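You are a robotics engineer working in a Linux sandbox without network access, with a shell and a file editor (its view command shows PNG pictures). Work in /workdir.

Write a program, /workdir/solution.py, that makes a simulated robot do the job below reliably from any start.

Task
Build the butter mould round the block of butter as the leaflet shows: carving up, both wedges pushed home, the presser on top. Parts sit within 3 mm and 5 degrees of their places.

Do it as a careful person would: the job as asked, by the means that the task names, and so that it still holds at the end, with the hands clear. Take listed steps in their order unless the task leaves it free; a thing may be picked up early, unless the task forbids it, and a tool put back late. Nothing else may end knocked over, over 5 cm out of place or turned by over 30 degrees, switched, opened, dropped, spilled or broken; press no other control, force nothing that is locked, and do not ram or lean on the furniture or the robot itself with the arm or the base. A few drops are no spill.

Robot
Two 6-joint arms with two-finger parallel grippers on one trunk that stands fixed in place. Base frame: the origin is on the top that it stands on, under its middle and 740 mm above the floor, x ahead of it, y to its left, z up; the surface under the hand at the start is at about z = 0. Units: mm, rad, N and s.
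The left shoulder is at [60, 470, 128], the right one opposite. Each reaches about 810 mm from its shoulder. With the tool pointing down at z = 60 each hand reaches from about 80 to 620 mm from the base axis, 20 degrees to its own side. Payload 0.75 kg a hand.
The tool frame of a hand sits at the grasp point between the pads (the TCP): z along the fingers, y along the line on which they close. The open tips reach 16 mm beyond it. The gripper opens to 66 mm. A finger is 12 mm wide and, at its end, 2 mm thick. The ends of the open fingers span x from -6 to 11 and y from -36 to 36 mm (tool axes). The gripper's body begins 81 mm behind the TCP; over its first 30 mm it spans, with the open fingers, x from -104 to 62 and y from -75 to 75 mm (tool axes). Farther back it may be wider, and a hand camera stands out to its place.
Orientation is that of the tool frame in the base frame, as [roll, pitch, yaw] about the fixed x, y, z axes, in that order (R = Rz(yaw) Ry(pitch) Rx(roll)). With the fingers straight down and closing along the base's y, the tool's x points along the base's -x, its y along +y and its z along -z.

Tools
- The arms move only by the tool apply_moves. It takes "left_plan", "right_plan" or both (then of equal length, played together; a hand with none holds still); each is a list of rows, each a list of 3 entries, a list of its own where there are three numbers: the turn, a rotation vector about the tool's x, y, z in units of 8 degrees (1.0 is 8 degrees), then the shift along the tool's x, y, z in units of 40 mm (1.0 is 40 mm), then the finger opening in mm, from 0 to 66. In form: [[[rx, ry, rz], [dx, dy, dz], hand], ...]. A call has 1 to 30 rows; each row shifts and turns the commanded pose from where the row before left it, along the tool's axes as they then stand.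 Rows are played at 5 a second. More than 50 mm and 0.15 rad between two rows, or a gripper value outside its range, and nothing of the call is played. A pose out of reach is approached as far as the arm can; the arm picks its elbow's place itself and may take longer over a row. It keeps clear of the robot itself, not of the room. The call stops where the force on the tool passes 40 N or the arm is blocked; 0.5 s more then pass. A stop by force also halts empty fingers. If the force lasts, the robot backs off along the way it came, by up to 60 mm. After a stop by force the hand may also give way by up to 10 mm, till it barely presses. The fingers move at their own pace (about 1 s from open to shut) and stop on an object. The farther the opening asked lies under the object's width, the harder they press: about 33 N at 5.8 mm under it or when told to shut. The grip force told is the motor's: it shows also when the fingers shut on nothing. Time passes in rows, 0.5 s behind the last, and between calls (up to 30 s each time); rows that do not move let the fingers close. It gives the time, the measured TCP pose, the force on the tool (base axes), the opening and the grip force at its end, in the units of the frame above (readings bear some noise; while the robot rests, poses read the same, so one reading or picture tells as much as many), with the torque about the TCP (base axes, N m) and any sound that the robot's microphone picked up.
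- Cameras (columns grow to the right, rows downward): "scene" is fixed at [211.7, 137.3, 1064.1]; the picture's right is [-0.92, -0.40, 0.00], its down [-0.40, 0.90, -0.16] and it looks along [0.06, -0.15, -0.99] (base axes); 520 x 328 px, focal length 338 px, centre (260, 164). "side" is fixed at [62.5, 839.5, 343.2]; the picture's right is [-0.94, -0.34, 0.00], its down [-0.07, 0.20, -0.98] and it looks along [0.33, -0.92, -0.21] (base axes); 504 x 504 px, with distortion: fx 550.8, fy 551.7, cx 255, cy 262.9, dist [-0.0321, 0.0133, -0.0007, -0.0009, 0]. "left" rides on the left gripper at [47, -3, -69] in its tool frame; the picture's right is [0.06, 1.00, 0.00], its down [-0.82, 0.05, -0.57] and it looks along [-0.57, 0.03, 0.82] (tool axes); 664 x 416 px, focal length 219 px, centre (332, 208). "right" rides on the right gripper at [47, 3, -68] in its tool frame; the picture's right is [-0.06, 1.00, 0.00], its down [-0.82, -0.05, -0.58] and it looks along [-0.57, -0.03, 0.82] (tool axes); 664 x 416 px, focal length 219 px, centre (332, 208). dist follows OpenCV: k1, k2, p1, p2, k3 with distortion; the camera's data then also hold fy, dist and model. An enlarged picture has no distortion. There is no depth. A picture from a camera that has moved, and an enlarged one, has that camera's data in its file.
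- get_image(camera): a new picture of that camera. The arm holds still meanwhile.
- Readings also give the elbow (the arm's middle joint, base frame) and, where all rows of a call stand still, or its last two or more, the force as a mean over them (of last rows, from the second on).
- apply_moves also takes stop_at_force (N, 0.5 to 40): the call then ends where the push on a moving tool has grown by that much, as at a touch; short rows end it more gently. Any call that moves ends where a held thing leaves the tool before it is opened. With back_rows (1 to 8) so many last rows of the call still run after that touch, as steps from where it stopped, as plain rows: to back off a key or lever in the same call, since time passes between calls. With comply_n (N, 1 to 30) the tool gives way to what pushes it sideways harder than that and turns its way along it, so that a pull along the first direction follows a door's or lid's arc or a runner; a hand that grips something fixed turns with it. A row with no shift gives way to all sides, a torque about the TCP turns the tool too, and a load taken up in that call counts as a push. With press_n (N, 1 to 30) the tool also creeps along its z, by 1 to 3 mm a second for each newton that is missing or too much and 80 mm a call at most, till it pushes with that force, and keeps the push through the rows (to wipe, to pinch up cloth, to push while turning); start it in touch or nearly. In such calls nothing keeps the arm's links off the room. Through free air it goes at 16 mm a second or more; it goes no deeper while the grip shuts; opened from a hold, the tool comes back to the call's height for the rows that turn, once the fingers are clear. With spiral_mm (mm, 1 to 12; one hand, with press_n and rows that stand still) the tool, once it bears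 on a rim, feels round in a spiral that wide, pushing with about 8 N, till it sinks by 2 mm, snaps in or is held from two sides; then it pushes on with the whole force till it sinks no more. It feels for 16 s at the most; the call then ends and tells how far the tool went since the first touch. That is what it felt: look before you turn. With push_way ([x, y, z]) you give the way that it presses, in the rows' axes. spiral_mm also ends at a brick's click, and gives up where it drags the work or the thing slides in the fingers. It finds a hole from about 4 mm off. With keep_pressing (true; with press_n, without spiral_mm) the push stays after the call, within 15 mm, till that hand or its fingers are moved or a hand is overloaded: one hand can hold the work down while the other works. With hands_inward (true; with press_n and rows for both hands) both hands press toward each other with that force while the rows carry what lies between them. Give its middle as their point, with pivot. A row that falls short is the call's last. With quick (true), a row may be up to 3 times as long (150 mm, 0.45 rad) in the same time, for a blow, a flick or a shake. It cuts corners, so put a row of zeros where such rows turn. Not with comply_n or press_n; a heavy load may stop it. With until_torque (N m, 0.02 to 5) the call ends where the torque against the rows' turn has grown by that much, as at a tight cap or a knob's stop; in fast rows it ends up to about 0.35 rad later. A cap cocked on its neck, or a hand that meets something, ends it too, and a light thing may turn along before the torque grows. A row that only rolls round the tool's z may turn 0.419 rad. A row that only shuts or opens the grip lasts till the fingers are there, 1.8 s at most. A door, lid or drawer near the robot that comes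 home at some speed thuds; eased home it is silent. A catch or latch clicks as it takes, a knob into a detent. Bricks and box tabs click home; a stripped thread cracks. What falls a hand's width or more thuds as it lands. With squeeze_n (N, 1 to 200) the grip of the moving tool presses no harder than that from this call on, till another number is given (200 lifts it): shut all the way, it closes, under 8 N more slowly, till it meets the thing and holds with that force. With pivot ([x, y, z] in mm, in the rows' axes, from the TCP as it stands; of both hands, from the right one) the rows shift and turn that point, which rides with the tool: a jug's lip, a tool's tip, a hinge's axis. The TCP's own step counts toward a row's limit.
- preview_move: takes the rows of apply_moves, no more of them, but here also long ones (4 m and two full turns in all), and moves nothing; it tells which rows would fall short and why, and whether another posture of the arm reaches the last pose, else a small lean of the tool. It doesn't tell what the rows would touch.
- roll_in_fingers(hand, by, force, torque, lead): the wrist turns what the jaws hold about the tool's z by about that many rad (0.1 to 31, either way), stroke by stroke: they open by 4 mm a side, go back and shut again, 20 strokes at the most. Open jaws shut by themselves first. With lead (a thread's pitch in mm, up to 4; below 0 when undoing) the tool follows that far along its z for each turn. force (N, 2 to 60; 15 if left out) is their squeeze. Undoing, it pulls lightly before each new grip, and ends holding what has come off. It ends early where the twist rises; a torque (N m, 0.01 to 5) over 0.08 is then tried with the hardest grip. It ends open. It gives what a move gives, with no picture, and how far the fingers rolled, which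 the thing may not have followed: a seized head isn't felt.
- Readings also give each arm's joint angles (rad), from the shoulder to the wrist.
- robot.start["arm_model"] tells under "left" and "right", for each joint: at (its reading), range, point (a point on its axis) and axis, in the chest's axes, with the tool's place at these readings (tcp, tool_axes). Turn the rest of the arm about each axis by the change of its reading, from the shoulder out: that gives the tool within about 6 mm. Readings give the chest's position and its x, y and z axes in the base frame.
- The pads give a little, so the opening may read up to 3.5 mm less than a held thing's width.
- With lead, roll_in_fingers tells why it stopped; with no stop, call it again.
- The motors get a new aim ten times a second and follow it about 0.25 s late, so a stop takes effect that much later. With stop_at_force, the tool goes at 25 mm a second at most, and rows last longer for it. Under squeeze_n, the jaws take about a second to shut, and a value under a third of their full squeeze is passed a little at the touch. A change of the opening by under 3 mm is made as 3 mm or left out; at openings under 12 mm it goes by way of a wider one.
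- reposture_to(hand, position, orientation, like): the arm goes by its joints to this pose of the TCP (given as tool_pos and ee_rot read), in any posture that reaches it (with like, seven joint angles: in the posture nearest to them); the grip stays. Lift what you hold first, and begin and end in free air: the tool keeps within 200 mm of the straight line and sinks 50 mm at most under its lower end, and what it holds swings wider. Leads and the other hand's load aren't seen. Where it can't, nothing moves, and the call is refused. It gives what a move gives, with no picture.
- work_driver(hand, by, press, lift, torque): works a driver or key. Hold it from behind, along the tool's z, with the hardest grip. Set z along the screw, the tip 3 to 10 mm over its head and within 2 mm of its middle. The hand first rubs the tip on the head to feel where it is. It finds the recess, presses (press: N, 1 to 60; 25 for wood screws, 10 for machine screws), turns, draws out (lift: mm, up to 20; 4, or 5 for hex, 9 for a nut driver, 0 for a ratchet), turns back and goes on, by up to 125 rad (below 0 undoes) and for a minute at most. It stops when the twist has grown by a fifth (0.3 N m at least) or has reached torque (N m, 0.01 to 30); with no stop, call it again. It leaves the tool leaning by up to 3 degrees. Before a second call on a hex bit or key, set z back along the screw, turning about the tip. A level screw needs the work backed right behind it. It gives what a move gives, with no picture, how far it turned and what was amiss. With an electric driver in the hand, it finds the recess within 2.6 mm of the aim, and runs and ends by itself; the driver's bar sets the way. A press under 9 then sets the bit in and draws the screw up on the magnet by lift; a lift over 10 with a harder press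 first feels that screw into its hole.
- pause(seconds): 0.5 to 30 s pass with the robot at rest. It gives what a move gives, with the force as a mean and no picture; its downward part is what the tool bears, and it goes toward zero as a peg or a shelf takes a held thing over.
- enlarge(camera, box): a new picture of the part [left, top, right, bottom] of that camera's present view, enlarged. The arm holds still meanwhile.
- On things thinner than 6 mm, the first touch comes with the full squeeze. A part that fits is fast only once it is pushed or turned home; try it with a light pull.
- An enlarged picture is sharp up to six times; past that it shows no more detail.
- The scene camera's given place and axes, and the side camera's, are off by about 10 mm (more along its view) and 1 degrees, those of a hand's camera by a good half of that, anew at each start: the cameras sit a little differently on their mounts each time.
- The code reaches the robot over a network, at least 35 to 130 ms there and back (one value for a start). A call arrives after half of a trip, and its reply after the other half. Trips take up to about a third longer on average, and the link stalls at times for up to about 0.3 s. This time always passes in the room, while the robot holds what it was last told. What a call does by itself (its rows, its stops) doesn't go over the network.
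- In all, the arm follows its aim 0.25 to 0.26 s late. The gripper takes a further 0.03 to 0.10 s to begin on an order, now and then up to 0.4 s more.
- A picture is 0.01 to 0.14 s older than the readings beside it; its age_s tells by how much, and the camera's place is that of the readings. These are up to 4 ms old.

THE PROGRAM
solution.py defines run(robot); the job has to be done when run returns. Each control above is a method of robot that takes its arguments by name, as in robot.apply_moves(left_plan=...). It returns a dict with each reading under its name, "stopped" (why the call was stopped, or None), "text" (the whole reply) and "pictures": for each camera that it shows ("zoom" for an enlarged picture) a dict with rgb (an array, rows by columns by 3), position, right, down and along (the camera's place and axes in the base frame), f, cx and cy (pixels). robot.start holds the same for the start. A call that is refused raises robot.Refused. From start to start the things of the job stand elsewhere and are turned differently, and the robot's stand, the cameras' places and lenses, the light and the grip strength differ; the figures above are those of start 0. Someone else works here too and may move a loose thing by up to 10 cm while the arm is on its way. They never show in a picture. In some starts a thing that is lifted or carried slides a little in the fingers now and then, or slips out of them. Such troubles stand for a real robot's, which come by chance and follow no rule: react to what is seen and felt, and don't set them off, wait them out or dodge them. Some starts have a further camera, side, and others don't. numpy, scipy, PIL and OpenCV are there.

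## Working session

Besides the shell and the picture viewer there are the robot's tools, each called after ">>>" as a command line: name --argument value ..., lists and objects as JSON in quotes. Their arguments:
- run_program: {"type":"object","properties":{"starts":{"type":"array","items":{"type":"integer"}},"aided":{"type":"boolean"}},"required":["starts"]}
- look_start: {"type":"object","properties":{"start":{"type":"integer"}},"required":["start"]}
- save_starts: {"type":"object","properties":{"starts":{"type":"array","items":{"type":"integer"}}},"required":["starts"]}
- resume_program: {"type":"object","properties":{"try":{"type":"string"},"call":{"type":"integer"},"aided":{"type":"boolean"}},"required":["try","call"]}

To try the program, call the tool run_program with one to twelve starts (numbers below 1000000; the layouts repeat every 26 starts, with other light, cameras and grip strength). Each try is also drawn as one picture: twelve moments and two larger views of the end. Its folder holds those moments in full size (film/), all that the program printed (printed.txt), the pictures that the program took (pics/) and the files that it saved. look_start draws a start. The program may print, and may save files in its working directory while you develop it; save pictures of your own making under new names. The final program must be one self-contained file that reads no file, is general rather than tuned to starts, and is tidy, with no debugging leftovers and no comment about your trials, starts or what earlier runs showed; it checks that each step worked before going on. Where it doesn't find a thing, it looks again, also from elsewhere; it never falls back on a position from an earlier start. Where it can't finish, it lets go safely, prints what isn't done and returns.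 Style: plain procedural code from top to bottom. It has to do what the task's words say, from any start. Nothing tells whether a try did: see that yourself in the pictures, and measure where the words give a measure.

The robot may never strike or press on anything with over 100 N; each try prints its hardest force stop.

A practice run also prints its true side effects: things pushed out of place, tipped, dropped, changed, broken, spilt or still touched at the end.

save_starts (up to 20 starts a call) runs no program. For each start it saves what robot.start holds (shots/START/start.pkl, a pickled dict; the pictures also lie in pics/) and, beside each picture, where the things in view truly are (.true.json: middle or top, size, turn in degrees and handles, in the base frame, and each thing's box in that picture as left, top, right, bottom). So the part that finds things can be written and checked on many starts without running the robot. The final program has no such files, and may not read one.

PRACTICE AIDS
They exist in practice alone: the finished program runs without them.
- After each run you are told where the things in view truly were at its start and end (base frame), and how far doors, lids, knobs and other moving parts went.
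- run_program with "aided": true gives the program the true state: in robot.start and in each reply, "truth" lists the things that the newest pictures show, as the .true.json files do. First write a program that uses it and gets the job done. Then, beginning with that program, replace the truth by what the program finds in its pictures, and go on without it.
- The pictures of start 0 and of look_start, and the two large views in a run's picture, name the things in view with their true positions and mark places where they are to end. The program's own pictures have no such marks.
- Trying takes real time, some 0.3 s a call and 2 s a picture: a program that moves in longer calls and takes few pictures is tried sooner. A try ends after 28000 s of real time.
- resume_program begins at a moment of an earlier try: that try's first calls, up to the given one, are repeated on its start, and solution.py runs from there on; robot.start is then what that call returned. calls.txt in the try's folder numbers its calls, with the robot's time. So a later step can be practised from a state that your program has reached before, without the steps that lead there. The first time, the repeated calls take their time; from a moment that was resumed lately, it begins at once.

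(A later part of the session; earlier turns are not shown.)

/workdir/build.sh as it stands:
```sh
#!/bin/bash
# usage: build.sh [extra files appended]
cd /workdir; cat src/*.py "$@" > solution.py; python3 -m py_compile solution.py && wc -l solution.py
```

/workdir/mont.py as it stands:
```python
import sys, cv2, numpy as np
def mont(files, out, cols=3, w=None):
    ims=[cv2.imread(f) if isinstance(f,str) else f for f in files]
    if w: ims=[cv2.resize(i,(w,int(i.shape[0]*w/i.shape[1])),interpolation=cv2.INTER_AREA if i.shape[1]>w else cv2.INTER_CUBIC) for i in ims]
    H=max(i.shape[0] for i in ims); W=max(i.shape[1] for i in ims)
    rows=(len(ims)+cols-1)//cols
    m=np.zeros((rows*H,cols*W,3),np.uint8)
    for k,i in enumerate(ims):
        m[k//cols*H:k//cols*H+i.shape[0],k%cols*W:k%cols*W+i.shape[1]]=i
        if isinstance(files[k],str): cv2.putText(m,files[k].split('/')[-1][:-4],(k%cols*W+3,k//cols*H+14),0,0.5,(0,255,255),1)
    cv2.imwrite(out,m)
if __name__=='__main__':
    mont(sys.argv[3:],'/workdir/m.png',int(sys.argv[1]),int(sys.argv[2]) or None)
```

>>> resume_program --try "052_start316" --call 106 --aided true

```text
start 316: the program ran to its end; ended at 385 s after 148 calls; force stops 0; side effects: none; picture: runs/055_start316/film.png
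truly, at the start (base frame, mm): butter mould bed middle [220.0, -32.0, 32.0], turned -172.0 degrees; carved wheat plate middle [224.0, 122.0, 8.0], turned 175.0 degrees; block of cold butter middle [252.0, 345.0, 28.0], turned -174.0 degrees; grooved side board middle [389.0, 290.0, 61.0], turned -101.0 degrees; grooved side board middle [440.0, 280.0, 61.0], turned -101.0 degrees; end board middle [284.0, -243.0, 48.0], turned 3.0 degrees; end board middle [336.0, -240.0, 48.0], turned 3.0 degrees; wedge middle [443.0, -267.0, 57.0], turned -62.0 degrees; tie bar middle [348.0, -400.0, 8.0], turned 172.0 degrees; wedge middle [472.0, -322.0, 57.0], turned -62.0 degrees; tie bar middle [226.0, -372.0, 8.0], turned 57.0 degrees; presser middle [446.0, -91.0, 30.0], turned 40.0 degrees; short drying block middle [310.0, -241.0, 12.0], turned -87.0 degrees; wedge block middle [458.0, -295.0, 18.0], turned -62.0 degrees; long drying block middle [415.0, 285.0, 12.0], turned -101.0 degrees; butter slab middle [283.0, 326.0, 3.0], turned -84.0 degrees
truly, at the end (base frame, mm): butter mould bed middle [220.0, -32.0, 32.0], turned -172.0 degrees; carved wheat plate middle [224.0, 122.0, 8.0], turned 175.0 degrees; block of cold butter middle [252.0, 345.0, 28.0], turned -174.0 degrees; grooved side board middle [389.0, 290.0, 61.0], turned -101.0 degrees; grooved side board middle [440.0, 280.0, 61.0], turned -101.0 degrees; end board middle [123.0, -197.0, 5.0], turned -48.0 degrees; end board middle [335.0, -240.0, 48.0], turned 3.0 degrees; wedge middle [443.0, -267.0, 57.0], turned -62.0 degrees; tie bar middle [348.0, -400.0, 8.0], turned 172.0 degrees; wedge middle [472.0, -322.0, 57.0], turned -62.0 degrees; tie bar middle [226.0, -372.0, 8.0], turned 57.0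 degrees; presser middle [446.0, -91.0, 30.0], turned 40.0 degrees; butter slab middle [283.0, 326.0, 3.0], turned -84.0 degrees; short drying block middle [309.0, -241.0, 12.0], turned -87.0 degrees; long drying block middle [415.0, 285.0, 12.0], turned -101.0 degrees; wedge block middle [458.0, -295.0, 18.0], turned -62.0 degrees
c106 Done: cost 0.5890069353725574 3.141592653589793 0.9999975667760953
c116 Done: down gap 65.8 tip z 3.8 F [-0.5 -1.   0.9] [ 143.6 -265.8   19.8]
c124 Done: in gap 65.8 tip z 3.3 F [-0.6 -2.1 -0.9] [ 139.4 -259.1   19.5]
c127 Done: shut gap 0.0 tip z 3.1 F [-1.3 -2.6 -0.4] [ 138.6 -257.6   19.2]
c181 Done: cost 0.5890021060030832 3.141592653589793 0.9999952656338768
c190 Done: down gap 65.9 tip z 3.5 F [0.6 0.2 2. ] [ 153.8 -247.2   19.6]
c195 Done: in gap 65.9 tip z 4.1 F [-0.1 -2.4  0.4] [ 149.1 -239.1   20.7]
c198 Done: shut gap 0.0 tip z 4.5 F [-1.  -1.   0.2] [ 148.1 -238.2   20.5]
c254 Done ['plate', 'butter', 'side board', 'end board', 'wedge', 'tie bar', 'presser']
real 159 s, cpu 31 s seated 0 looks 508
```

```bash
cd /workdir && cd runs/055_start316 && python3 ../../mont.py 3 500 d503.jpg x5a.png x5b.png d507.jpg x12a.png x12b.png && cp m.png ../../m.png; grep LOCATE log.txt | cut -c1-140
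```

```text
LOCATE c157 end board 1 0.95 3 [ 122.1 -203.9    5.3] yaw -142 tilt 90 z 0..11 5s TRUTH [124.0, -206.0, 5.0] -52.0 90 [0.0, 10.0] TRUTH [335
LOCATE c181 end board 1 0.89 4 [ 122.2 -204.2    5.2] yaw 38 tilt 90 z 0..10 5s TRUTH [124.0, -206.0, 5.0] -52.0 90 [0.0, 10.0] TRUTH [335.0
LOCATE c227 end board 1 0.95 3 [ 121.3 -194.5    5.4] yaw 42 tilt 90 z 0..11 5s TRUTH [123.0, -197.0, 5.0] -48.0 90 [0.0, 10.0] TRUTH [335.0
LOCATE c253 end board 1 0.90 4 [ 121.5 -194.9    5.2] yaw 42 tilt 90 z 0..10 5s TRUTH [123.0, -197.0, 5.0] -48.0 90 [0.0, 10.0] TRUTH [335.0cp: cannot stat 'm.png': No such file or directory
```

View /workdir/m.png

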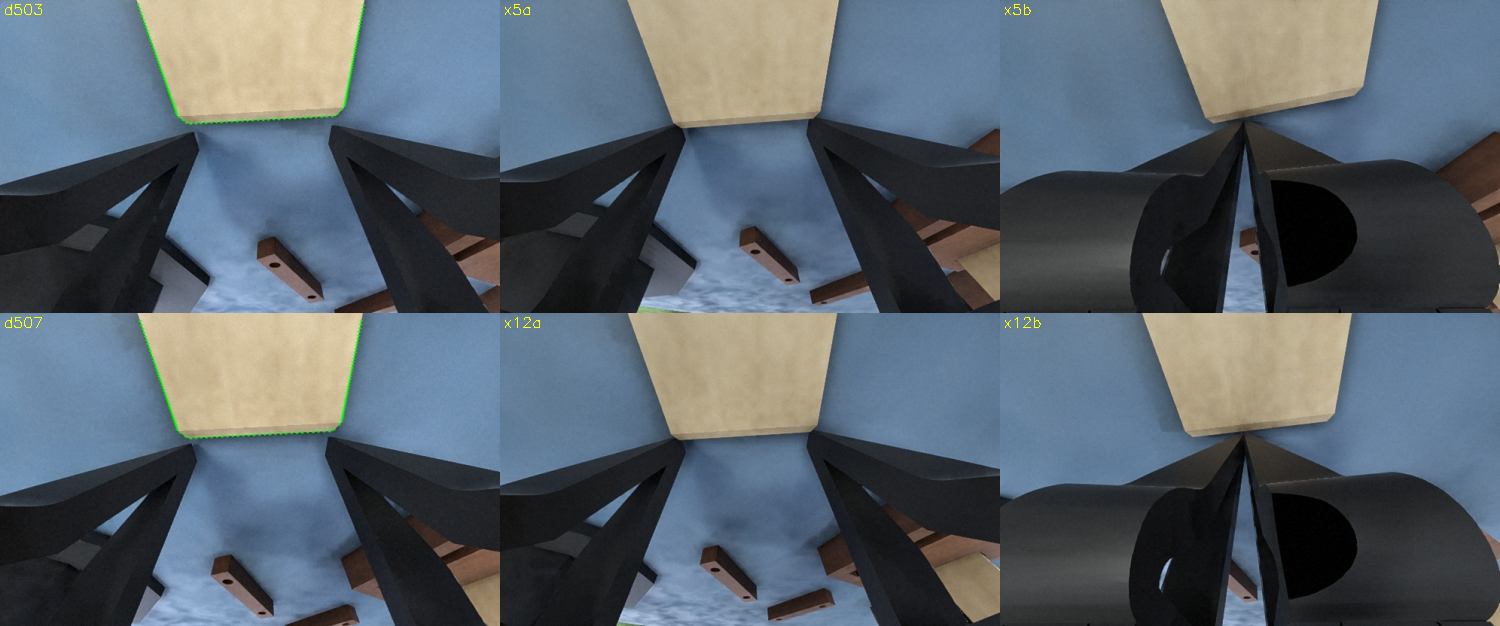

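```bash
cd /workdir; ./build.sh dev/dbg.py
```

```text
2302 solution.py
```

>>> run_program --starts '[320,321,322,323,324,325,326,327,328,329,330,339]'

```text
start 320: the program ran to its end; ended at 3223 s after 1699 calls; force stops 0; side effects: none; picture: runs/056_start320/film.png
truly, at the start (base frame, mm): butter mould bed middle [352.0, 12.0, 32.0], turned 90.0 degrees; carved wheat plate middle [280.0, 217.0, 8.0], turned -79.0 degrees; block of cold butter middle [297.0, 485.0, 28.0], turned -42.0 degrees; grooved side board middle [389.0, 265.0, 61.0], turned -79.0 degrees; grooved side board middle [440.0, 275.0, 61.0], turned -79.0 degrees; end board middle [351.0, -170.0, 48.0], turned -3.0 degrees; end board middle [403.0, -172.0, 48.0], turned -3.0 degrees; wedge middle [348.0, -342.0, 57.0], turned -123.0 degrees; tie bar middle [199.0, 72.0, 8.0], turned -25.0 degrees; wedge middle [315.0, -394.0, 57.0], turned -123.0 degrees; tie bar middle [464.0, -241.0, 8.0], turned -17.0 degrees; presser middle [117.0, -103.0, 30.0], turned 30.0 degrees; short drying block middle [377.0, -171.0, 12.0], turned -93.0 degrees; wedge block middle [332.0, -368.0, 18.0], turned -123.0 degrees; long drying block middle [414.0, 270.0, 12.0], turned -79.0 degrees; leaflet middle [647.0, -84.0, 133.0], turned -88.0 degrees
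truly, at the end (base frame, mm): butter mould bed middle [353.0, 9.0, 32.0], turned 90.0 degrees; carved wheat plate middle [354.0, 8.0, 26.0], turned 90.0 degrees; block of cold butter middle [353.0, 10.0, 55.0], turned -90.0 degrees; grooved side board middle [317.0, 9.0, 65.0], turned 90.0 degrees; grooved side board middle [389.0, 8.0, 65.0], turned -91.0 degrees; end board middle [353.0, -57.0, 58.0], turned 90.0 degrees; end board middle [354.0, 74.0, 58.0], turned 90.0 degrees; wedge middle [401.0, 9.0, 67.0], turned 90.0 degrees; tie bar middle [130.0, -257.0, 8.0], turned 49.0 degrees; wedge middle [305.0, 10.0, 67.0], turned -90.0 degrees; tie bar middle [353.0, -71.0, 105.0], turned 90.0 degrees; presser middle [117.0, -103.0, 30.0], turned 30.0 degrees; butter slab middle [262.0, 451.0, 3.0], turned -118.0 degrees; wedge block middle [329.0, -372.0, 18.0], turned -123.0 degrees; long drying block middle [412.0, 270.0, 12.0], turned -79.0 degrees
c627 Trouble: the tie bar does not go into its place
c753 Trouble: the tie bar does not go into its place
c853 Trouble: the tie bar does not go into its place
c975 Trouble: the tie bar does not go into its place
c1090 Trouble: the tie bar does not go into its place
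c1191 Trouble: the tie bar does not go into its place
c1343 Trouble: the tie bar does not go into its place
c1445 Trouble: the tie bar does not go into its place
c1585 Trouble: the tie bar does not go into its place
c1699 Not done: tie bar, presser
real 4564 s, cpu 1126 s seated 9 looks 233

start 321: the program ran to its end; ended at 910 s after 602 calls; force stops 0; side effects: none; picture: runs/056_start321/film.png
truly, at the start (base frame, mm): butter mould bed middle [387.0, -50.0, 32.0], turned -1.0 degrees; carved wheat plate middle [150.0, 98.0, 8.0], turned -144.0 degrees; block of cold butter middle [208.0, 402.0, 26.0], turned 101.0 degrees; grooved side board middle [415.0, 191.0, 61.0], turned -98.0 degrees; grooved side board middle [466.0, 184.0, 61.0], turned -98.0 degrees; end board middle [497.0, -188.0, 48.0], turned -26.0 degrees; end board middle [544.0, -210.0, 48.0], turned -26.0 degrees; wedge middle [436.0, -326.0, 57.0], turned -91.0 degrees; tie bar middle [102.0, -298.0, 8.0], turned 88.0 degrees; wedge middle [435.0, -388.0, 57.0], turned -91.0 degrees; tie bar middle [258.0, -204.0, 8.0], turned 154.0 degrees; presser middle [348.0, -205.0, 30.0], turned -78.0 degrees; wedge block middle [436.0, -357.0, 18.0], turned -91.0 degrees; long drying block middle [440.0, 188.0, 12.0], turned -98.0 degrees; leaflet middle [616.0, 107.0, 133.0], turned -91.0 degrees; short drying block middle [521.0, -199.0, 12.0], turned -116.0 degrees
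truly, at the end (base frame, mm): butter mould bed middle [388.0, -50.0, 32.0], turned -1.0 degrees; carved wheat plate middle [387.0, -50.0, 26.0], turned 179.0 degrees; block of cold butter middle [387.0, -49.0, 55.0], turned -1.0 degrees; grooved side board middle [387.0, -86.0, 65.0], turned 179.0 degrees; grooved side board middle [389.0, -14.0, 65.0], turned -1.0 degrees; end board middle [453.0, -51.0, 58.0], turned -1.0 degrees; end board middle [322.0, -49.0, 58.0], turned -1.0 degrees; wedge middle [388.0, -2.0, 67.0], turned -1.0 degrees; tie bar middle [308.0, -49.0, 105.0], turned 179.0 degrees; wedge middle [387.0, -98.0, 67.0], turned 179.0 degrees; tie bar middle [469.0, -51.0, 105.0], turned 179.0 degrees; presser middle [388.0, -50.0, 107.0], turned -1.0 degrees; butter slab middle [167.0, 309.0, 3.0], turned -96.0 degrees; wedge block middle [434.0, -358.0, 18.0], turned -91.0 degrees
c602 Done: the mould is built.
real 978 s, cpu 101 s seated 11 looks 90

start 322: the program ran to its end; ended at 1052 s after 732 calls; force stops 0; side effects: none; picture: runs/056_start322/film.png
truly, at the start (base frame, mm): butter mould bed middle [269.0, 44.0, 32.0], turned -7.0 degrees; carved wheat plate middle [263.0, 202.0, 8.0], turned -21.0 degrees; block of cold butter middle [237.0, 424.0, 28.0], turned -87.0 degrees; grooved side board middle [427.0, 263.0, 61.0], turned -83.0 degrees; grooved side board middle [478.0, 269.0, 61.0], turned -83.0 degrees; end board middle [441.0, -112.0, 48.0], turned -23.0 degrees; end board middle [489.0, -132.0, 48.0], turned -23.0 degrees; wedge middle [341.0, -217.0, 57.0], turned -93.0 degrees; tie bar middle [103.0, -186.0, 8.0], turned -67.0 degrees; wedge middle [338.0, -279.0, 57.0], turned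 -93.0 degrees; tie bar middle [191.0, -335.0, 8.0], turned -92.0 degrees; presser middle [231.0, -86.0, 30.0], turned 9.0 degrees; wedge block middle [339.0, -248.0, 18.0], turned -93.0 degrees; short drying block middle [465.0, -122.0, 12.0], turned -113.0 degrees; long drying block middle [452.0, 266.0, 12.0], turned -83.0 degrees; leaflet middle [644.0, 39.0, 133.0], turned -88.0 degrees
truly, at the end (base frame, mm): butter mould bed middle [269.0, 43.0, 32.0], turned -6.0 degrees; carved wheat plate middle [269.0, 43.0, 26.0], turned -6.0 degrees; block of cold butter middle [270.0, 44.0, 55.0], turned 174.0 degrees; grooved side board middle [265.0, 7.0, 65.0], turned 174.0 degrees; grooved side board middle [272.0, 79.0, 65.0], turned -6.0 degrees; end board middle [334.0, 36.0, 58.0], turned -6.0 degrees; end board middle [204.0, 51.0, 58.0], turned -6.0 degrees; wedge middle [263.0, -5.0, 67.0], turned -6.0 degrees; tie bar middle [188.0, 52.0, 105.0], turned 173.0 degrees; wedge middle [275.0, 91.0, 67.0], turned 174.0 degrees; tie bar middle [348.0, 34.0, 105.0], turned 174.0 degrees; presser middle [268.0, 44.0, 107.0], turned -6.0 degrees; butter slab middle [271.0, 417.0, 3.0], turned -68.0 degrees; wedge block middle [337.0, -249.0, 18.0], turned -94.0 degrees; long drying block middle [452.0, 266.0, 12.0], turned -83.0 degrees
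c37 Trouble: the plate is not where it was
c130 Trouble: the butter does not sit right
c186 Trouble: the butter does not sit right
c732 Done: the mould is built.
real 1091 s, cpu 125 s seated 11 looks 114

start 323: the program ran to its end; ended at 1006 s after 654 calls; force stops 0; side effects: none; picture: runs/056_start323/film.png
truly, at the start (base frame, mm): butter mould bed middle [294.0, 84.0, 32.0], turned 56.0 degrees; carved wheat plate middle [281.0, 315.0, 8.0], turned -147.0 degrees; block of cold butter middle [231.0, 438.0, 28.0], turned 175.0 degrees; grooved side board middle [397.0, 393.0, 61.0], turned -95.0 degrees; grooved side board middle [449.0, 388.0, 61.0], turned -95.0 degrees; end board middle [327.0, -107.0, 48.0], turned -28.0 degrees; end board middle [373.0, -132.0, 48.0], turned -28.0 degrees; wedge middle [303.0, -286.0, 57.0], turned -73.0 degrees; tie bar middle [200.0, -412.0, 8.0], turned 154.0 degrees; wedge middle [322.0, -345.0, 57.0], turned -73.0 degrees; tie bar middle [395.0, -325.0, 8.0], turned 11.0 degrees; presser middle [113.0, -233.0, 30.0], turned 118.0 degrees; wedge block middle [313.0, -315.0, 18.0], turned -73.0 degrees; leaflet middle [632.0, 44.0, 133.0], turned -99.0 degrees; short drying block middle [350.0, -120.0, 12.0], turned -118.0 degrees; long drying block middle [423.0, 390.0, 12.0], turned -95.0 degrees
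truly, at the end (base frame, mm): butter mould bed middle [294.0, 86.0, 32.0], turned 56.0 degrees; carved wheat plate middle [294.0, 86.0, 26.0], turned -125.0 degrees; block of cold butter middle [295.0, 86.0, 55.0], turned 56.0 degrees; grooved side board middle [265.0, 107.0, 65.0], turned 56.0 degrees; grooved side board middle [325.0, 66.0, 65.0], turned -124.0 degrees; end board middle [331.0, 140.0, 58.0], turned 56.0 degrees; end board middle [258.0, 32.0, 58.0], turned 56.0 degrees; wedge middle [334.0, 59.0, 67.0], turned -124.0 degrees; tie bar middle [250.0, 20.0, 105.0], turned 56.0 degrees; wedge middle [255.0, 114.0, 67.0], turned 56.0 degrees; tie bar middle [340.0, 153.0, 105.0], turned 56.0 degrees; presser middle [296.0, 86.0, 107.0], turned 56.0 degrees; butter slab middle [261.0, 478.0, 3.0], turned -63.0 degrees; wedge block middle [311.0, -316.0, 18.0], turned -72.0 degrees; long drying block middle [420.0, 391.0, 12.0], turned -95.0 degrees
c654 Done: the mould is built.
real 1115 s, cpu 159 s seated 11 looks 105

start 324: the program ran to its end; ended at 882 s after 565 calls; force stops 0; side effects: none; picture: runs/056_start324/film.png
truly, at the start (base frame, mm): butter mould bed middle [392.0, 65.0, 32.0], turned 158.0 degrees; carved wheat plate middle [163.0, 267.0, 8.0], turned -145.0 degrees; block of cold butter middle [251.0, 543.0, 27.0], turned 106.0 degrees; grooved side board middle [428.0, 356.0, 61.0], turned -89.0 degrees; grooved side board middle [480.0, 357.0, 61.0], turned -89.0 degrees; end board middle [425.0, -125.0, 48.0], turned -7.0 degrees; end board middle [476.0, -131.0, 48.0], turned -7.0 degrees; wedge middle [484.0, -250.0, 57.0], turned -56.0 degrees; tie bar middle [183.0, 5.0, 8.0], turned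 -159.0 degrees; wedge middle [519.0, -302.0, 57.0], turned -56.0 degrees; tie bar middle [104.0, -233.0, 8.0], turned -19.0 degrees; presser middle [290.0, -136.0, 30.0], turned -150.0 degrees; short drying block middle [451.0, -128.0, 12.0], turned -97.0 degrees; long drying block middle [454.0, 357.0, 12.0], turned -89.0 degrees; wedge block middle [501.0, -276.0, 18.0], turned -56.0 degrees; leaflet middle [653.0, 86.0, 133.0], turned -92.0 degrees
truly, at the end (base frame, mm): butter mould bed middle [393.0, 66.0, 32.0], turned 159.0 degrees; carved wheat plate middle [393.0, 65.0, 26.0], turned 159.0 degrees; block of cold butter middle [393.0, 66.0, 55.0], turned 158.0 degrees; grooved side board middle [379.0, 32.0, 65.0], turned 159.0 degrees; grooved side board middle [405.0, 99.0, 65.0], turned -21.0 degrees; end board middle [453.0, 42.0, 58.0], turned -21.0 degrees; end board middle [331.0, 90.0, 58.0], turned -21.0 degrees; wedge middle [410.0, 110.0, 67.0], turned 159.0 degrees; tie bar middle [318.0, 95.0, 105.0], turned -21.0 degrees; wedge middle [375.0, 21.0, 67.0], turned -21.0 degrees; tie bar middle [468.0, 37.0, 105.0], turned 159.0 degrees; presser middle [392.0, 66.0, 107.0], turned 159.0 degrees; butter slab middle [291.0, 453.0, 3.0], turned -87.0 degrees; long drying block middle [453.0, 357.0, 12.0], turned -89.0 degrees
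c565 Done: the mould is built.
real 920 s, cpu 99 s seated 11 looks 90

start 325: the program ran to its end; ended at 1009 s after 659 calls; force stops 0; side effects: none; picture: runs/056_start325/film.png
truly, at the start (base frame, mm): butter mould bed middle [382.0, -30.0, 32.0], turned -74.0 degrees; carved wheat plate middle [121.0, 41.0, 8.0], turned 82.0 degrees; block of cold butter middle [71.0, 295.0, 22.0], turned 59.0 degrees; grooved side board middle [396.0, 254.0, 61.0], turned -94.0 degrees; grooved side board middle [448.0, 250.0, 61.0], turned -94.0 degrees; end board middle [385.0, -241.0, 48.0], turned 5.0 degrees; end board middle [437.0, -236.0, 48.0], turned 5.0 degrees; wedge middle [541.0, -363.0, 57.0], turned -95.0 degrees; tie bar middle [257.0, -499.0, 8.0], turned 39.0 degrees; wedge middle [536.0, -425.0, 57.0], turned -95.0 degrees; tie bar middle [223.0, -113.0, 8.0], turned 40.0 degrees; presser middle [202.0, -257.0, 30.0], turned 149.0 degrees; long drying block middle [422.0, 252.0, 12.0], turned -94.0 degrees; butter slab middle [270.0, 320.0, 3.0], turned -90.0 degrees; short drying block middle [411.0, -238.0, 12.0], turned -85.0 degrees; leaflet middle [606.0, -94.0, 133.0], turned -85.0 degrees
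truly, at the end (base frame, mm): butter mould bed middle [383.0, -31.0, 32.0], turned -74.0 degrees; carved wheat plate middle [383.0, -31.0, 26.0], turned 106.0 degrees; block of cold butter middle [383.0, -32.0, 55.0], turned -75.0 degrees; grooved side board middle [348.0, -40.0, 65.0], turned 106.0 degrees; grooved side board middle [417.0, -21.0, 65.0], turned -74.0 degrees; end board middle [365.0, 32.0, 58.0], turned -75.0 degrees; end board middle [400.0, -94.0, 58.0], turned -74.0 degrees; wedge middle [429.0, -18.0, 67.0], turned -74.0 degrees; tie bar middle [404.0, -108.0, 105.0], turned 105.0 degrees; wedge middle [337.0, -45.0, 67.0], turned -74.0 degrees; tie bar middle [361.0, 46.0, 105.0], turned 105.0 degrees; presser middle [383.0, -29.0, 107.0], turned -75.0 degrees; butter slab middle [270.0, 320.0, 3.0], turned -90.0 degrees; long drying block middle [420.0, 253.0, 12.0], turned -94.0 degrees; short drying block middle [410.0, -239.0, 12.0], turned -85.0 degrees
c34 Trouble: the plate is not where it was
c564   STOP 564 stopped in row 7 (right hand): the held thing left the tool; the commanded pose is now the measured one | t: 858.0 left
c564 Trouble: the presser slipped out of the right hand
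c659 Done: the mould is built.
real 1021 s, cpu 107 s seated 11 looks 93

start 326: the program ran to its end; ended at 1032 s after 669 calls; force stops 0; side effects: none; picture: runs/056_start326/film.png
truly, at the start (base frame, mm): butter mould bed middle [407.0, -9.0, 32.0], turned 61.0 degrees; carved wheat plate middle [213.0, 84.0, 8.0], turned -22.0 degrees; block of cold butter middle [187.0, 340.0, 28.0], turned 123.0 degrees; grooved side board middle [358.0, 241.0, 61.0], turned -95.0 degrees; grooved side board middle [410.0, 237.0, 61.0], turned -95.0 degrees; end board middle [294.0, -260.0, 48.0], turned 16.0 degrees; end board middle [344.0, -246.0, 48.0], turned 16.0 degrees; wedge middle [435.0, -382.0, 57.0], turned -114.0 degrees; tie bar middle [181.0, -318.0, 8.0], turned 62.0 degrees; wedge middle [410.0, -439.0, 57.0], turned -114.0 degrees; tie bar middle [224.0, -419.0, 8.0], turned -163.0 degrees; presser middle [197.0, -118.0, 30.0], turned -80.0 degrees; short drying block middle [319.0, -253.0, 12.0], turned -74.0 degrees; wedge block middle [422.0, -410.0, 18.0], turned -114.0 degrees; long drying block middle [384.0, 239.0, 12.0], turned -95.0 degrees; leaflet middle [652.0, -116.0, 133.0], turned -93.0 degrees
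truly, at the end (base frame, mm): butter mould bed middle [370.0, -48.0, 32.0], turned 61.0 degrees; carved wheat plate middle [370.0, -49.0, 26.0], turned 61.0 degrees; block of cold butter middle [371.0, -48.0, 55.0], turned -119.0 degrees; grooved side board middle [402.0, -66.0, 65.0], turned -119.0 degrees; grooved side board middle [339.0, -30.0, 65.0], turned 61.0 degrees; end board middle [402.0, 10.0, 58.0], turned 60.0 degrees; end board middle [338.0, -105.0, 58.0], turned 60.0 degrees; wedge middle [412.0, -72.0, 67.0], turned 61.0 degrees; tie bar middle [410.0, 23.0, 105.0], turned 60.0 degrees; wedge middle [328.0, -25.0, 67.0], turned 61.0 degrees; tie bar middle [331.0, -119.0, 105.0], turned 60.0 degrees; presser middle [372.0, -48.0, 107.0], turned -119.0 degrees; butter slab middle [223.0, 343.0, 3.0], turned -83.0 degrees; wedge block middle [421.0, -411.0, 18.0], turned -114.0 degrees; short drying block middle [314.0, -254.0, 12.0], turned -75.0 degrees; long drying block middle [381.0, 240.0, 12.0], turned -95.0 degrees
c50 Trouble: the plate and the mould do not look as expected
c669 Done: the mould is built.
real 1100 s, cpu 123 s seated 11 looks 101

start 327: the program ran to its end; ended at 913 s after 597 calls; force stops 0; side effects: none; picture: runs/056_start327/film.png
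truly, at the start (base frame, mm): butter mould bed middle [333.0, -169.0, 32.0], turned 0.0 degrees; carved wheat plate middle [127.0, -13.0, 8.0], turned -11.0 degrees; block of cold butter middle [115.0, 273.0, 22.0], turned -101.0 degrees; grooved side board middle [348.0, 72.0, 61.0], turned -115.0 degrees; grooved side board middle [395.0, 51.0, 61.0], turned -115.0 degrees; end board middle [382.0, -322.0, 48.0], turned 5.0 degrees; end board middle [434.0, -317.0, 48.0], turned 5.0 degrees; wedge middle [379.0, -418.0, 57.0], turned -90.0 degrees; tie bar middle [307.0, -471.0, 8.0], turned 161.0 degrees; wedge middle [379.0, -480.0, 57.0], turned -90.0 degrees; tie bar middle [204.0, -568.0, 8.0], turned -69.0 degrees; presser middle [271.0, -305.0, 30.0], turned -7.0 degrees; wedge block middle [379.0, -449.0, 18.0], turned -90.0 degrees; short drying block middle [408.0, -320.0, 12.0], turned -85.0 degrees; butter slab middle [270.0, 270.0, 3.0], turned -90.0 degrees; leaflet middle [587.0, -172.0, 133.0], turned -91.0 degrees
truly, at the end (base frame, mm): butter mould bed middle [333.0, -169.0, 32.0], turned 0.0 degrees; carved wheat plate middle [333.0, -169.0, 26.0], turned 180.0 degrees; block of cold butter middle [333.0, -169.0, 55.0], turned 180.0 degrees; grooved side board middle [332.0, -133.0, 65.0], turned 0.0 degrees; grooved side board middle [332.0, -205.0, 65.0], turned 180.0 degrees; end board middle [268.0, -169.0, 58.0], turned 180.0 degrees; end board middle [398.0, -169.0, 58.0], turned 0.0 degrees; wedge middle [332.0, -217.0, 67.0], turned 180.0 degrees; tie bar middle [253.0, -168.0, 105.0], turned 180.0 degrees; wedge middle [332.0, -121.0, 67.0], turned 0.0 degrees; tie bar middle [412.0, -169.0, 105.0], turned -180.0 degrees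; presser middle [333.0, -169.0, 107.0], turned 0.0 degrees; wedge block middle [377.0, -449.0, 18.0], turned -90.0 degrees; butter slab middle [270.0, 270.0, 3.0], turned -90.0 degrees; short drying block middle [406.0, -320.0, 12.0], turned -85.0 degrees
c449 Trouble: the tie bar does not sit right
c512 Trouble: the tie bar is not where it was
c597 Done: the mould is built.
real 990 s, cpu 136 s seated 11 looks 95

start 328: the program ran to its end; ended at 924 s after 606 calls; force stops 0; side effects: none; picture: runs/056_start328/film.png
truly, at the start (base frame, mm): butter mould bed middle [404.0, 36.0, 32.0], turned -13.0 degrees; carved wheat plate middle [221.0, 30.0, 8.0], turned 105.0 degrees; block of cold butter middle [230.0, 332.0, 28.0], turned -35.0 degrees; grooved side board middle [418.0, 253.0, 61.0], turned -83.0 degrees; grooved side board middle [470.0, 259.0, 61.0], turned -83.0 degrees; end board middle [270.0, -174.0, 48.0], turned -30.0 degrees; end board middle [315.0, -200.0, 48.0], turned -30.0 degrees; wedge middle [430.0, -376.0, 57.0], turned -103.0 degrees; tie bar middle [361.0, -341.0, 8.0], turned -179.0 degrees; wedge middle [417.0, -437.0, 57.0], turned -103.0 degrees; tie bar middle [233.0, -282.0, 8.0], turned -95.0 degrees; presser middle [211.0, -404.0, 30.0], turned -29.0 degrees; short drying block middle [293.0, -187.0, 12.0], turned -120.0 degrees; wedge block middle [424.0, -407.0, 18.0], turned -103.0 degrees; long drying block middle [444.0, 256.0, 12.0], turned -83.0 degrees; butter slab middle [267.0, 299.0, 3.0], turned -106.0 degrees
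truly, at the end (base frame, mm): butter mould bed middle [404.0, 36.0, 32.0], turned -13.0 degrees; carved wheat plate middle [405.0, 36.0, 26.0], turned -13.0 degrees; block of cold butter middle [405.0, 37.0, 55.0], turned 167.0 degrees; grooved side board middle [396.0, 2.0, 65.0], turned 167.0 degrees; grooved side board middle [412.0, 71.0, 65.0], turned -13.0 degrees; end board middle [341.0, 51.0, 58.0], turned -13.0 degrees; end board middle [468.0, 22.0, 58.0], turned 167.0 degrees; wedge middle [416.0, 83.0, 67.0], turned -13.0 degrees; tie bar middle [483.0, 18.0, 105.0], turned -13.0 degrees; wedge middle [394.0, -11.0, 67.0], turned -13.0 degrees; tie bar middle [326.0, 54.0, 105.0], turned -13.0 degrees; presser middle [405.0, 36.0, 107.0], turned 167.0 degrees; butter slab middle [267.0, 299.0, 3.0], turned -106.0 degrees; wedge block middle [422.0, -408.0, 18.0], turned -103.0 degrees; short drying block middle [292.0, -190.0, 12.0], turned -120.0 degrees
c606 Done: the mould is built.
real 970 s, cpu 103 s seated 11 looks 93

start 329: the program ran to its end; ended at 960 s after 620 calls; force stops 0; side effects: none; picture: runs/056_start329/film.png
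truly, at the start (base frame, mm): butter mould bed middle [294.0, 66.0, 32.0], turned 97.0 degrees; carved wheat plate middle [249.0, 263.0, 8.0], turned -105.0 degrees; block of cold butter middle [102.0, 234.0, 22.0], turned 82.0 degrees; grooved side board middle [419.0, 316.0, 61.0], turned -78.0 degrees; grooved side board middle [470.0, 327.0, 61.0], turned -78.0 degrees; end board middle [409.0, -135.0, 48.0], turned 11.0 degrees; end board middle [460.0, -126.0, 48.0], turned 11.0 degrees; wedge middle [442.0, -276.0, 57.0], turned -96.0 degrees; tie bar middle [78.0, -318.0, 8.0], turned 126.0 degrees; wedge middle [435.0, -337.0, 57.0], turned -96.0 degrees; tie bar middle [335.0, -264.0, 8.0], turned 150.0 degrees; presser middle [211.0, -134.0, 30.0], turned -29.0 degrees; short drying block middle [434.0, -131.0, 12.0], turned -79.0 degrees; wedge block middle [439.0, -306.0, 18.0], turned -96.0 degrees; long drying block middle [445.0, 322.0, 12.0], turned -78.0 degrees; leaflet middle [629.0, 11.0, 133.0], turned -89.0 degrees
truly, at the end (base frame, mm): butter mould bed middle [295.0, 67.0, 32.0], turned 97.0 degrees; carved wheat plate middle [295.0, 66.0, 26.0], turned -83.0 degrees; block of cold butter middle [294.0, 67.0, 55.0], turned 97.0 degrees; grooved side board middle [260.0, 63.0, 65.0], turned 97.0 degrees; grooved side board middle [331.0, 72.0, 65.0], turned -83.0 degrees; end board middle [304.0, 3.0, 58.0], turned -83.0 degrees; end board middle [287.0, 132.0, 58.0], turned -83.0 degrees; wedge middle [248.0, 61.0, 67.0], turned -83.0 degrees; tie bar middle [305.0, -11.0, 105.0], turned -83.0 degrees; wedge middle [343.0, 74.0, 67.0], turned -83.0 degrees; tie bar middle [285.0, 148.0, 105.0], turned 98.0 degrees; presser middle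 [295.0, 68.0, 107.0], turned -83.0 degrees; butter slab middle [270.0, 420.0, 3.0], turned -90.0 degrees; wedge block middle [437.0, -306.0, 18.0], turned -96.0 degrees; long drying block middle [442.0, 322.0, 12.0], turned -77.0 degrees
c620 Done: the mould is built.
real 1071 s, cpu 168 s seated 11 looks 98

start 330: the program ran to its end; ended at 863 s after 540 calls; force stops 0; side effects: none; picture: runs/056_start330/film.png
truly, at the start (base frame, mm): butter mould bed middle [394.0, -98.0, 32.0], turned 136.0 degrees; carved wheat plate middle [138.0, 24.0, 8.0], turned 148.0 degrees; block of cold butter middle [189.0, 319.0, 28.0], turned -166.0 degrees; grooved side board middle [383.0, 177.0, 61.0], turned -81.0 degrees; grooved side board middle [434.0, 186.0, 61.0], turned -81.0 degrees; end board middle [398.0, -335.0, 48.0], turned 2.0 degrees; end board middle [450.0, -334.0, 48.0], turned 2.0 degrees; wedge middle [414.0, -434.0, 57.0], turned -94.0 degrees; tie bar middle [252.0, -542.0, 8.0], turned -162.0 degrees; wedge middle [410.0, -496.0, 57.0], turned -94.0 degrees; tie bar middle [304.0, -301.0, 8.0], turned 172.0 degrees; presser middle [159.0, -311.0, 30.0], turned 28.0 degrees; wedge block middle [412.0, -465.0, 18.0], turned -94.0 degrees; short drying block middle [424.0, -334.0, 12.0], turned -88.0 degrees; long drying block middle [408.0, 182.0, 12.0], turned -81.0 degrees; butter slab middle [191.0, 276.0, 3.0], turned -109.0 degrees
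truly, at the end (base frame, mm): butter mould bed middle [395.0, -98.0, 32.0], turned 136.0 degrees; carved wheat plate middle [395.0, -98.0, 26.0], turned -44.0 degrees; block of cold butter middle [393.0, -98.0, 55.0], turned -44.0 degrees; grooved side board middle [369.0, -124.0, 65.0], turned 136.0 degrees; grooved side board middle [420.0, -72.0, 65.0], turned -44.0 degrees; end board middle [348.0, -53.0, 58.0], turned -44.0 degrees; end board middle [441.0, -144.0, 58.0], turned -44.0 degrees; wedge middle [428.0, -64.0, 67.0], turned -44.0 degrees; tie bar middle [453.0, -154.0, 105.0], turned -45.0 degrees; wedge middle [361.0, -132.0, 67.0], turned -44.0 degrees; tie bar middle [337.0, -41.0, 105.0], turned -45.0 degrees; presser middle [395.0, -98.0, 107.0], turned -44.0 degrees; wedge block middle [410.0, -465.0, 18.0], turned -94.0 degrees; butter slab middle [191.0, 276.0, 3.0], turned -109.0 degrees; short drying block middle [421.0, -335.0, 12.0], turned -88.0 degrees
c540 Done: the mould is built.
real 914 s, cpu 113 s seated 11 looks 90

start 339: the program ran to its end; ended at 991 s after 666 calls; force stops 0; side effects: none; picture: runs/056_start339/film.png
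truly, at the start (base frame, mm): butter mould bed middle [364.0, 99.0, 32.0], turned 127.0 degrees; carved wheat plate middle [205.0, 294.0, 8.0], turned -8.0 degrees; block of cold butter middle [216.0, 529.0, 28.0], turned -80.0 degrees; grooved side board middle [384.0, 419.0, 61.0], turned -110.0 degrees; grooved side board middle [433.0, 401.0, 61.0], turned -110.0 degrees; end board middle [333.0, -139.0, 48.0], turned 5.0 degrees; end board middle [385.0, -135.0, 48.0], turned 5.0 degrees; wedge middle [476.0, -253.0, 57.0], turned -100.0 degrees; tie bar middle [212.0, -306.0, 8.0], turned 33.0 degrees; wedge middle [465.0, -314.0, 57.0], turned -100.0 degrees; tie bar middle [136.0, -64.0, 8.0], turned 154.0 degrees; presser middle [128.0, 171.0, 30.0], turned -101.0 degrees; short drying block middle [359.0, -137.0, 12.0], turned -85.0 degrees; wedge block middle [470.0, -284.0, 18.0], turned -100.0 degrees; leaflet middle [610.0, 28.0, 133.0], turned -87.0 degrees; long drying block middle [409.0, 410.0, 12.0], turned -110.0 degrees
truly, at the end (base frame, mm): butter mould bed middle [365.0, 100.0, 32.0], turned 127.0 degrees; carved wheat plate middle [365.0, 100.0, 26.0], turned -53.0 degrees; block of cold butter middle [366.0, 101.0, 55.0], turned -53.0 degrees; grooved side board middle [394.0, 122.0, 65.0], turned -53.0 degrees; grooved side board middle [337.0, 78.0, 65.0], turned 127.0 degrees; end board middle [326.0, 152.0, 58.0], turned 127.0 degrees; end board middle [404.0, 48.0, 58.0], turned -53.0 degrees; wedge middle [403.0, 129.0, 67.0], turned -53.0 degrees; tie bar middle [413.0, 35.0, 105.0], turned 127.0 degrees; wedge middle [326.0, 72.0, 67.0], turned -53.0 degrees; tie bar middle [317.0, 163.0, 105.0], turned 127.0 degrees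; presser middle [366.0, 99.0, 107.0], turned 127.0 degrees; butter slab middle [217.0, 459.0, 3.0], turned -92.0 degrees; long drying block middle [403.0, 412.0, 12.0], turned -110.0 degrees; wedge block middle [470.0, -284.0, 18.0], turned -100.0 degrees
c666 Done: the mould is built.
real 1095 s, cpu 128 s seated 11 looks 100
```

```bash
cd /workdir && cp -r src bak/src_056; grep -n "PLAN" runs/056_start320/log.txt | cut -c1-130 | sed -n 5,22p; awk '/PLAN.*tie bar/{n++} n>=1&&n<=2' runs/056_start320/log.txt | cut -c1-150 | head -60
```

```text
77:PLAN c266 end board 2 left 4.5 at[ 0.  0. 72.] z[ 0.3  0.  -0.9] x[-0.9  0.  -0.3] FROM at[22.  0. 68.] z[-0.6  0.  -0.8] x[-0.
91:PLAN c336 end board 1 right 0.3 at[-0. -0. 72.] z[ 0.2 -0.  -1. ] x[1.  0.  0.2] 4s
102:PLAN c381 wedge 1 right 1.5 at[ 0.  0. 87.] z[ 0.5 -0.  -0.9] x[0.9 0.  0.5] 1s
116:PLAN c439 wedge 2 right 0.7 at[-0. -0. 87.] z[ 0.   0.3 -0.9] x[-0.   0.9  0.3] 0s
130:PLAN c493 tie bar 1 right 0.4 at[-0.  0.  8.] z[ 0.  0. -1.] x[-1.  0.  0.] 4s
142:PLAN c534 tie bar 2 left 0.4 at[-0.  0.  8.] z[ 0. -0. -1.] x[1. 0. 0.] 5s
181:PLAN c642 tie bar 2 left 0.0 at[-1.  1. 11.] z[-0.   0.1 -1. ] x[ 1. -0. -0.] 0s
224:PLAN c767 tie bar 2 left 0.1 at[-2.  0. 10.] z[-0.   0.1 -1. ] x[ 1.  0. -0.] 0s
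261:PLAN c882 tie bar 2 left 0.4 at[ 0. -0.  8.] z[-0.  0. -1.] x[-1.  0.  0.] 3s
301:PLAN c990 tie bar 2 left 0.3 at[-1. -0.  9.] z[-0. -0. -1.] x[-1. -0.  0.] 0s
342:PLAN c1104 tie bar 2 left 0.4 at[-1. -1.  7.] z[ 0.  -0.1 -1. ] x[-1. -0. -0.] 0s
379:PLAN c1222 tie bar 2 left 0.4 at[ 0. -0.  8.] z[-0. -0. -1.] x[ 1. -0.  0.] 3s
425:PLAN c1358 tie bar 2 left 0.8 at[-0.  0.  6.] z[ 0.1  0.  -1. ] x[1.  0.  0.1] 0s
464:PLAN c1460 tie bar 2 left 0.6 at[0. 1. 5.] z[-0.   0.1 -1. ] x[ 1.  0. -0.] 0s
516:PLAN c1666 tie bar 2 left 4.0 at[-12.   0.   8.] z[ 0. -0. -1.] x[1. 0. 0.] FROM at[20.  0.  8.] z[-0.3 -1.  -0. ] x[ 1.  -0.3
PLAN c493 tie bar 1 right 0.4 at[-0.  0.  8.] z[ 0.  0. -1.] x[-1.  0.  0.] 4s
  look074 c499  0.65 v0.65 / 0.66 v0.66 / 0.66 v0.66 r[-0.2 -0.5 0.6|0.0 -0.2 -0.1] go
  look075 c501  0.88 v0.88 go 1.2+0
  look076 c504  0.88 v0.88 go 1.9+2 1.4-1
  SHORT 512 left  row 7 (row 7: the arm can't take that pose from this posture; short by 13.0 mm and 0.052 rad)
  look077 c516  0.82 v0.89,0.89 r[0.2 -0.2 -0.4|-0.3 0.1 -0.1] l[-0.0 0.2 0.6|-0.3 0.1 0.1] g[0.1 -0.0 0.4|-0.0 -0.1 0.0] go 1.3-0 3.1-2
  look078 c521  0.83 v0.87,0.90 go 1.2-0 1.3-3 0.9-0
      misfit 1.1 0.4 [-1.0 0.2 -0.4|-0.0 0.0 -0.1]
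  look079 c528  0.82 v0.90,0.88 go 1.9+3 0.4+3 1.1+2 1.0+1 0.7+3
      misfit 1.3 0.6 [-0.3 1.0 -0.6|-0.3 -0.0 -0.3]
  look080 c534  0.75 v0.89,0.91 go 1.3+1 2.0+2
      misfit 1.0 1.0 [0.2 0.8 -0.4|-0.6 0.6 -0.2]
PLAN c534 tie bar 2 left 0.4 at[-0.  0.  8.] z[ 0. -0. -1.] x[1. 0. 0.] 5s
  look081 c538  0.64 v0.64 / 0.64 v0.64 / 0.64 v0.64 l[-0.8 -0.5 -0.5|0.0 -0.3 -0.0] go
  look082 c542  0.00 v0.00 / 0.00 v0.00 / 0.00 v0.00 / 0.88 v0.88 go 2.1+1 2.1-1 1.1-1
  look083 c546  0.08 v0.08 / 0.68 v0.68 / 0.68 v0.68 / 0.68 v0.68 go 1.9-1 1.7-0 1.1-0
  look084 c558  0.63 v0.87,0.88 / 0.62 v0.86,0.88 / 0.63 v0.87,0.88 / 0.63 v0.87,0.88 / 0.39 v0.81,0.86 / 0.47 v0.82,0.87 l[0.6 0.6 -0.9|-0.0 -0.1 0.1
  look085 c562  0.45 v0.84,0.83 / 0.44 v0.84,0.83 / 0.42 v0.83,0.85 / 0.43 v0.84,0.85 / 0.33 v0.82,0.83 / 0.44 v0.84,0.84 / 0.27 v0.80,0.83 / 0.35 v0.
      misfit 0.9 0.4 [-0.8 0.0 -0.2|-0.1 0.3 0.2]
    WIGGLE [ 1.1  0.4 15.6] at 3
  look086 c569  0.44 v0.82,0.84 / 0.44 v0.82,0.84 / 0.44 v0.82,0.84 / 0.44 v0.82,0.84 / 0.39 v0.79,0.85 / 0.45 v0.81,0.84 / 0.38 v0.79,0.85 / 0.38 v0.
      misfit 1.4 20.7 [-0.3 -1.1 20.6|0.1 0.1 0.3]
      misfit 2.9 22.2 [0.6 -2.6 22.2|-0.2 -0.1 0.2]
  look087 c575  0.45 v0.83,0.85 / 0.45 v0.83,0.85 / 0.47 v0.84,0.85 / 0.46 v0.83,0.84 / 0.33 v0.79,0.84 / 0.33 v0.78,0.85 / 0.37 v0.82,0.84 / 0.45 v0.
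      misfit 0.3 1.3 [0.0 -0.2 -0.9|-0.3 -0.4 0.2]
    WIGGLE [ 1.  -0.5 14.8] at 3
  look088 c582  0.44 v0.80,0.84 / 0.50 v0.81,0.85 / 0.44 v0.80,0.84 / 0.44 v0.80,0.84 / 0.38 v0.82,0.81 / 0.39 v0.79,0.82 / 0.33 v0.82,0.81 / 0.45 v0.
      misfit 3.0 20.2 [-1.7 -1.7 19.8|0.5 0.4 0.8]
      misfit 2.8 25.0 [0.2 -2.2 24.9|0.2 0.1 0.7]
  look089 c588  0.50 v0.83,0.86 / 0.49 v0.83,0.86 / 0.49 v0.83,0.86 / 0.49 v0.83,0.85 / 0.32 v0.79,0.84 / 0.42 v0.81,0.85 / 0.33 v0.79,0.84 / 0.37 v0.
      misfit 1.2 1.1 [-0.9 0.3 0.7|-0.1 -0.5 -0.5]
  look090 c592  0.53 v0.82,0.86 / 0.53 v0.82,0.86 / 0.53 v0.82,0.86 / 0.53 v0.82,0.86 / 0.45 v0.83,0.69 / 0.51 v0.82,0.71 / 0.42 v0.81,0.84 / 0.47 v0.
      misfit 0.7 0.5 [0.6 0.2 -0.5|0.1 0.0 0.1]
    WIGGLE [-0.7 -1.  14.1] at 4
  look091 c600  0.48 v0.81,0.87 / 0.47 v0.81,0.86 / 0.48 v0.81,0.87 / 0.48 v0.81,0.87 / 0.25 v0.78,0.83 / 0.42 v0.80,0.87 / 0.32 v0.78,0.85 / 0.40 v0.
      misfit 3.1 20.0 [-2.6 -1.6 19.7|0.2 0.2 -0.0]
      misfit 5.2 22.3 [-2.7 -4.2 21.8|-0.6 0.5 -0.2]
  look092 c605  0.51 v0.82,0.85 / 0.50 v0.82,0.85 / 0.50 v0.82,0.85 / 0.50 v0.81,0.85 / 0.39 v0.80,0.84 / 0.41 v0.80,0.84 / 0.38 v0.81,0.82 / 0.49 v0.
      misfit 0.6 0.3 [-0.5 -0.1 -0.0|-0.6 -0.2 0.1]
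    WIGGLE [ 0.2  0.  14.3] at 4
  look093 c613  0.47 v0.84,0.86 / 0.47 v0.84,0.86 / 0.46 v0.84,0.86 / 0.47 v0.84,0.86 / 0.17 v0.78,0.81 / 0.33 v0.82,0.82 / 0.16 v0.78,0.81 / 0.32 v0.
      misfit 2.7 19.9 [-1.3 -2.1 19.6|-0.0 0.3 -0.3]
      misfit 5.2 22.0 [-0.1 -4.7 21.8|-0.6 0.1 -0.6]
  look094 c618  0.57 v0.84,0.87 / 0.57 v0.84,0.87 / 0.57 v0.84,0.87 / 0.57 v0.84,0.87 / 0.30 v0.77,0.84 / 0.44 v0.82,0.83 / 0.30 v0.77,0.84 / 0.37 v0.
      misfit 0.9 0.5 [-0.8 0.1 -0.3|-0.2 -0.1 -0.1]
    WIGGLE [-0.2  0.3 13.9] at 4
  look095 c626  0.52 v0.86,0.87 / 0.52 v0.86,0.88 / 0.52 v0.86,0.87 / 0.51 v0.86,0.88 / 0.40 v0.82,0.86 / 0.37 v0.82,0.86 / 0.38 v0.82,0.86 / 0.52 v0.
      misfit 1.4 19.6 [-0.9 -1.0 19.4|-0.1 0.2 0.1]
Trouble: the tie bar does not go into its place
  look096 c629  0.56 v0.56 / 0.58 v0.58 / 0.59 v0.59 / 0.59 v0.59 go 2.4-1
SEARCH scene camera 1 missing [] ('slab', '[267.8 449.2 -0.0|-0.0 -0.0 -118.3]')
```

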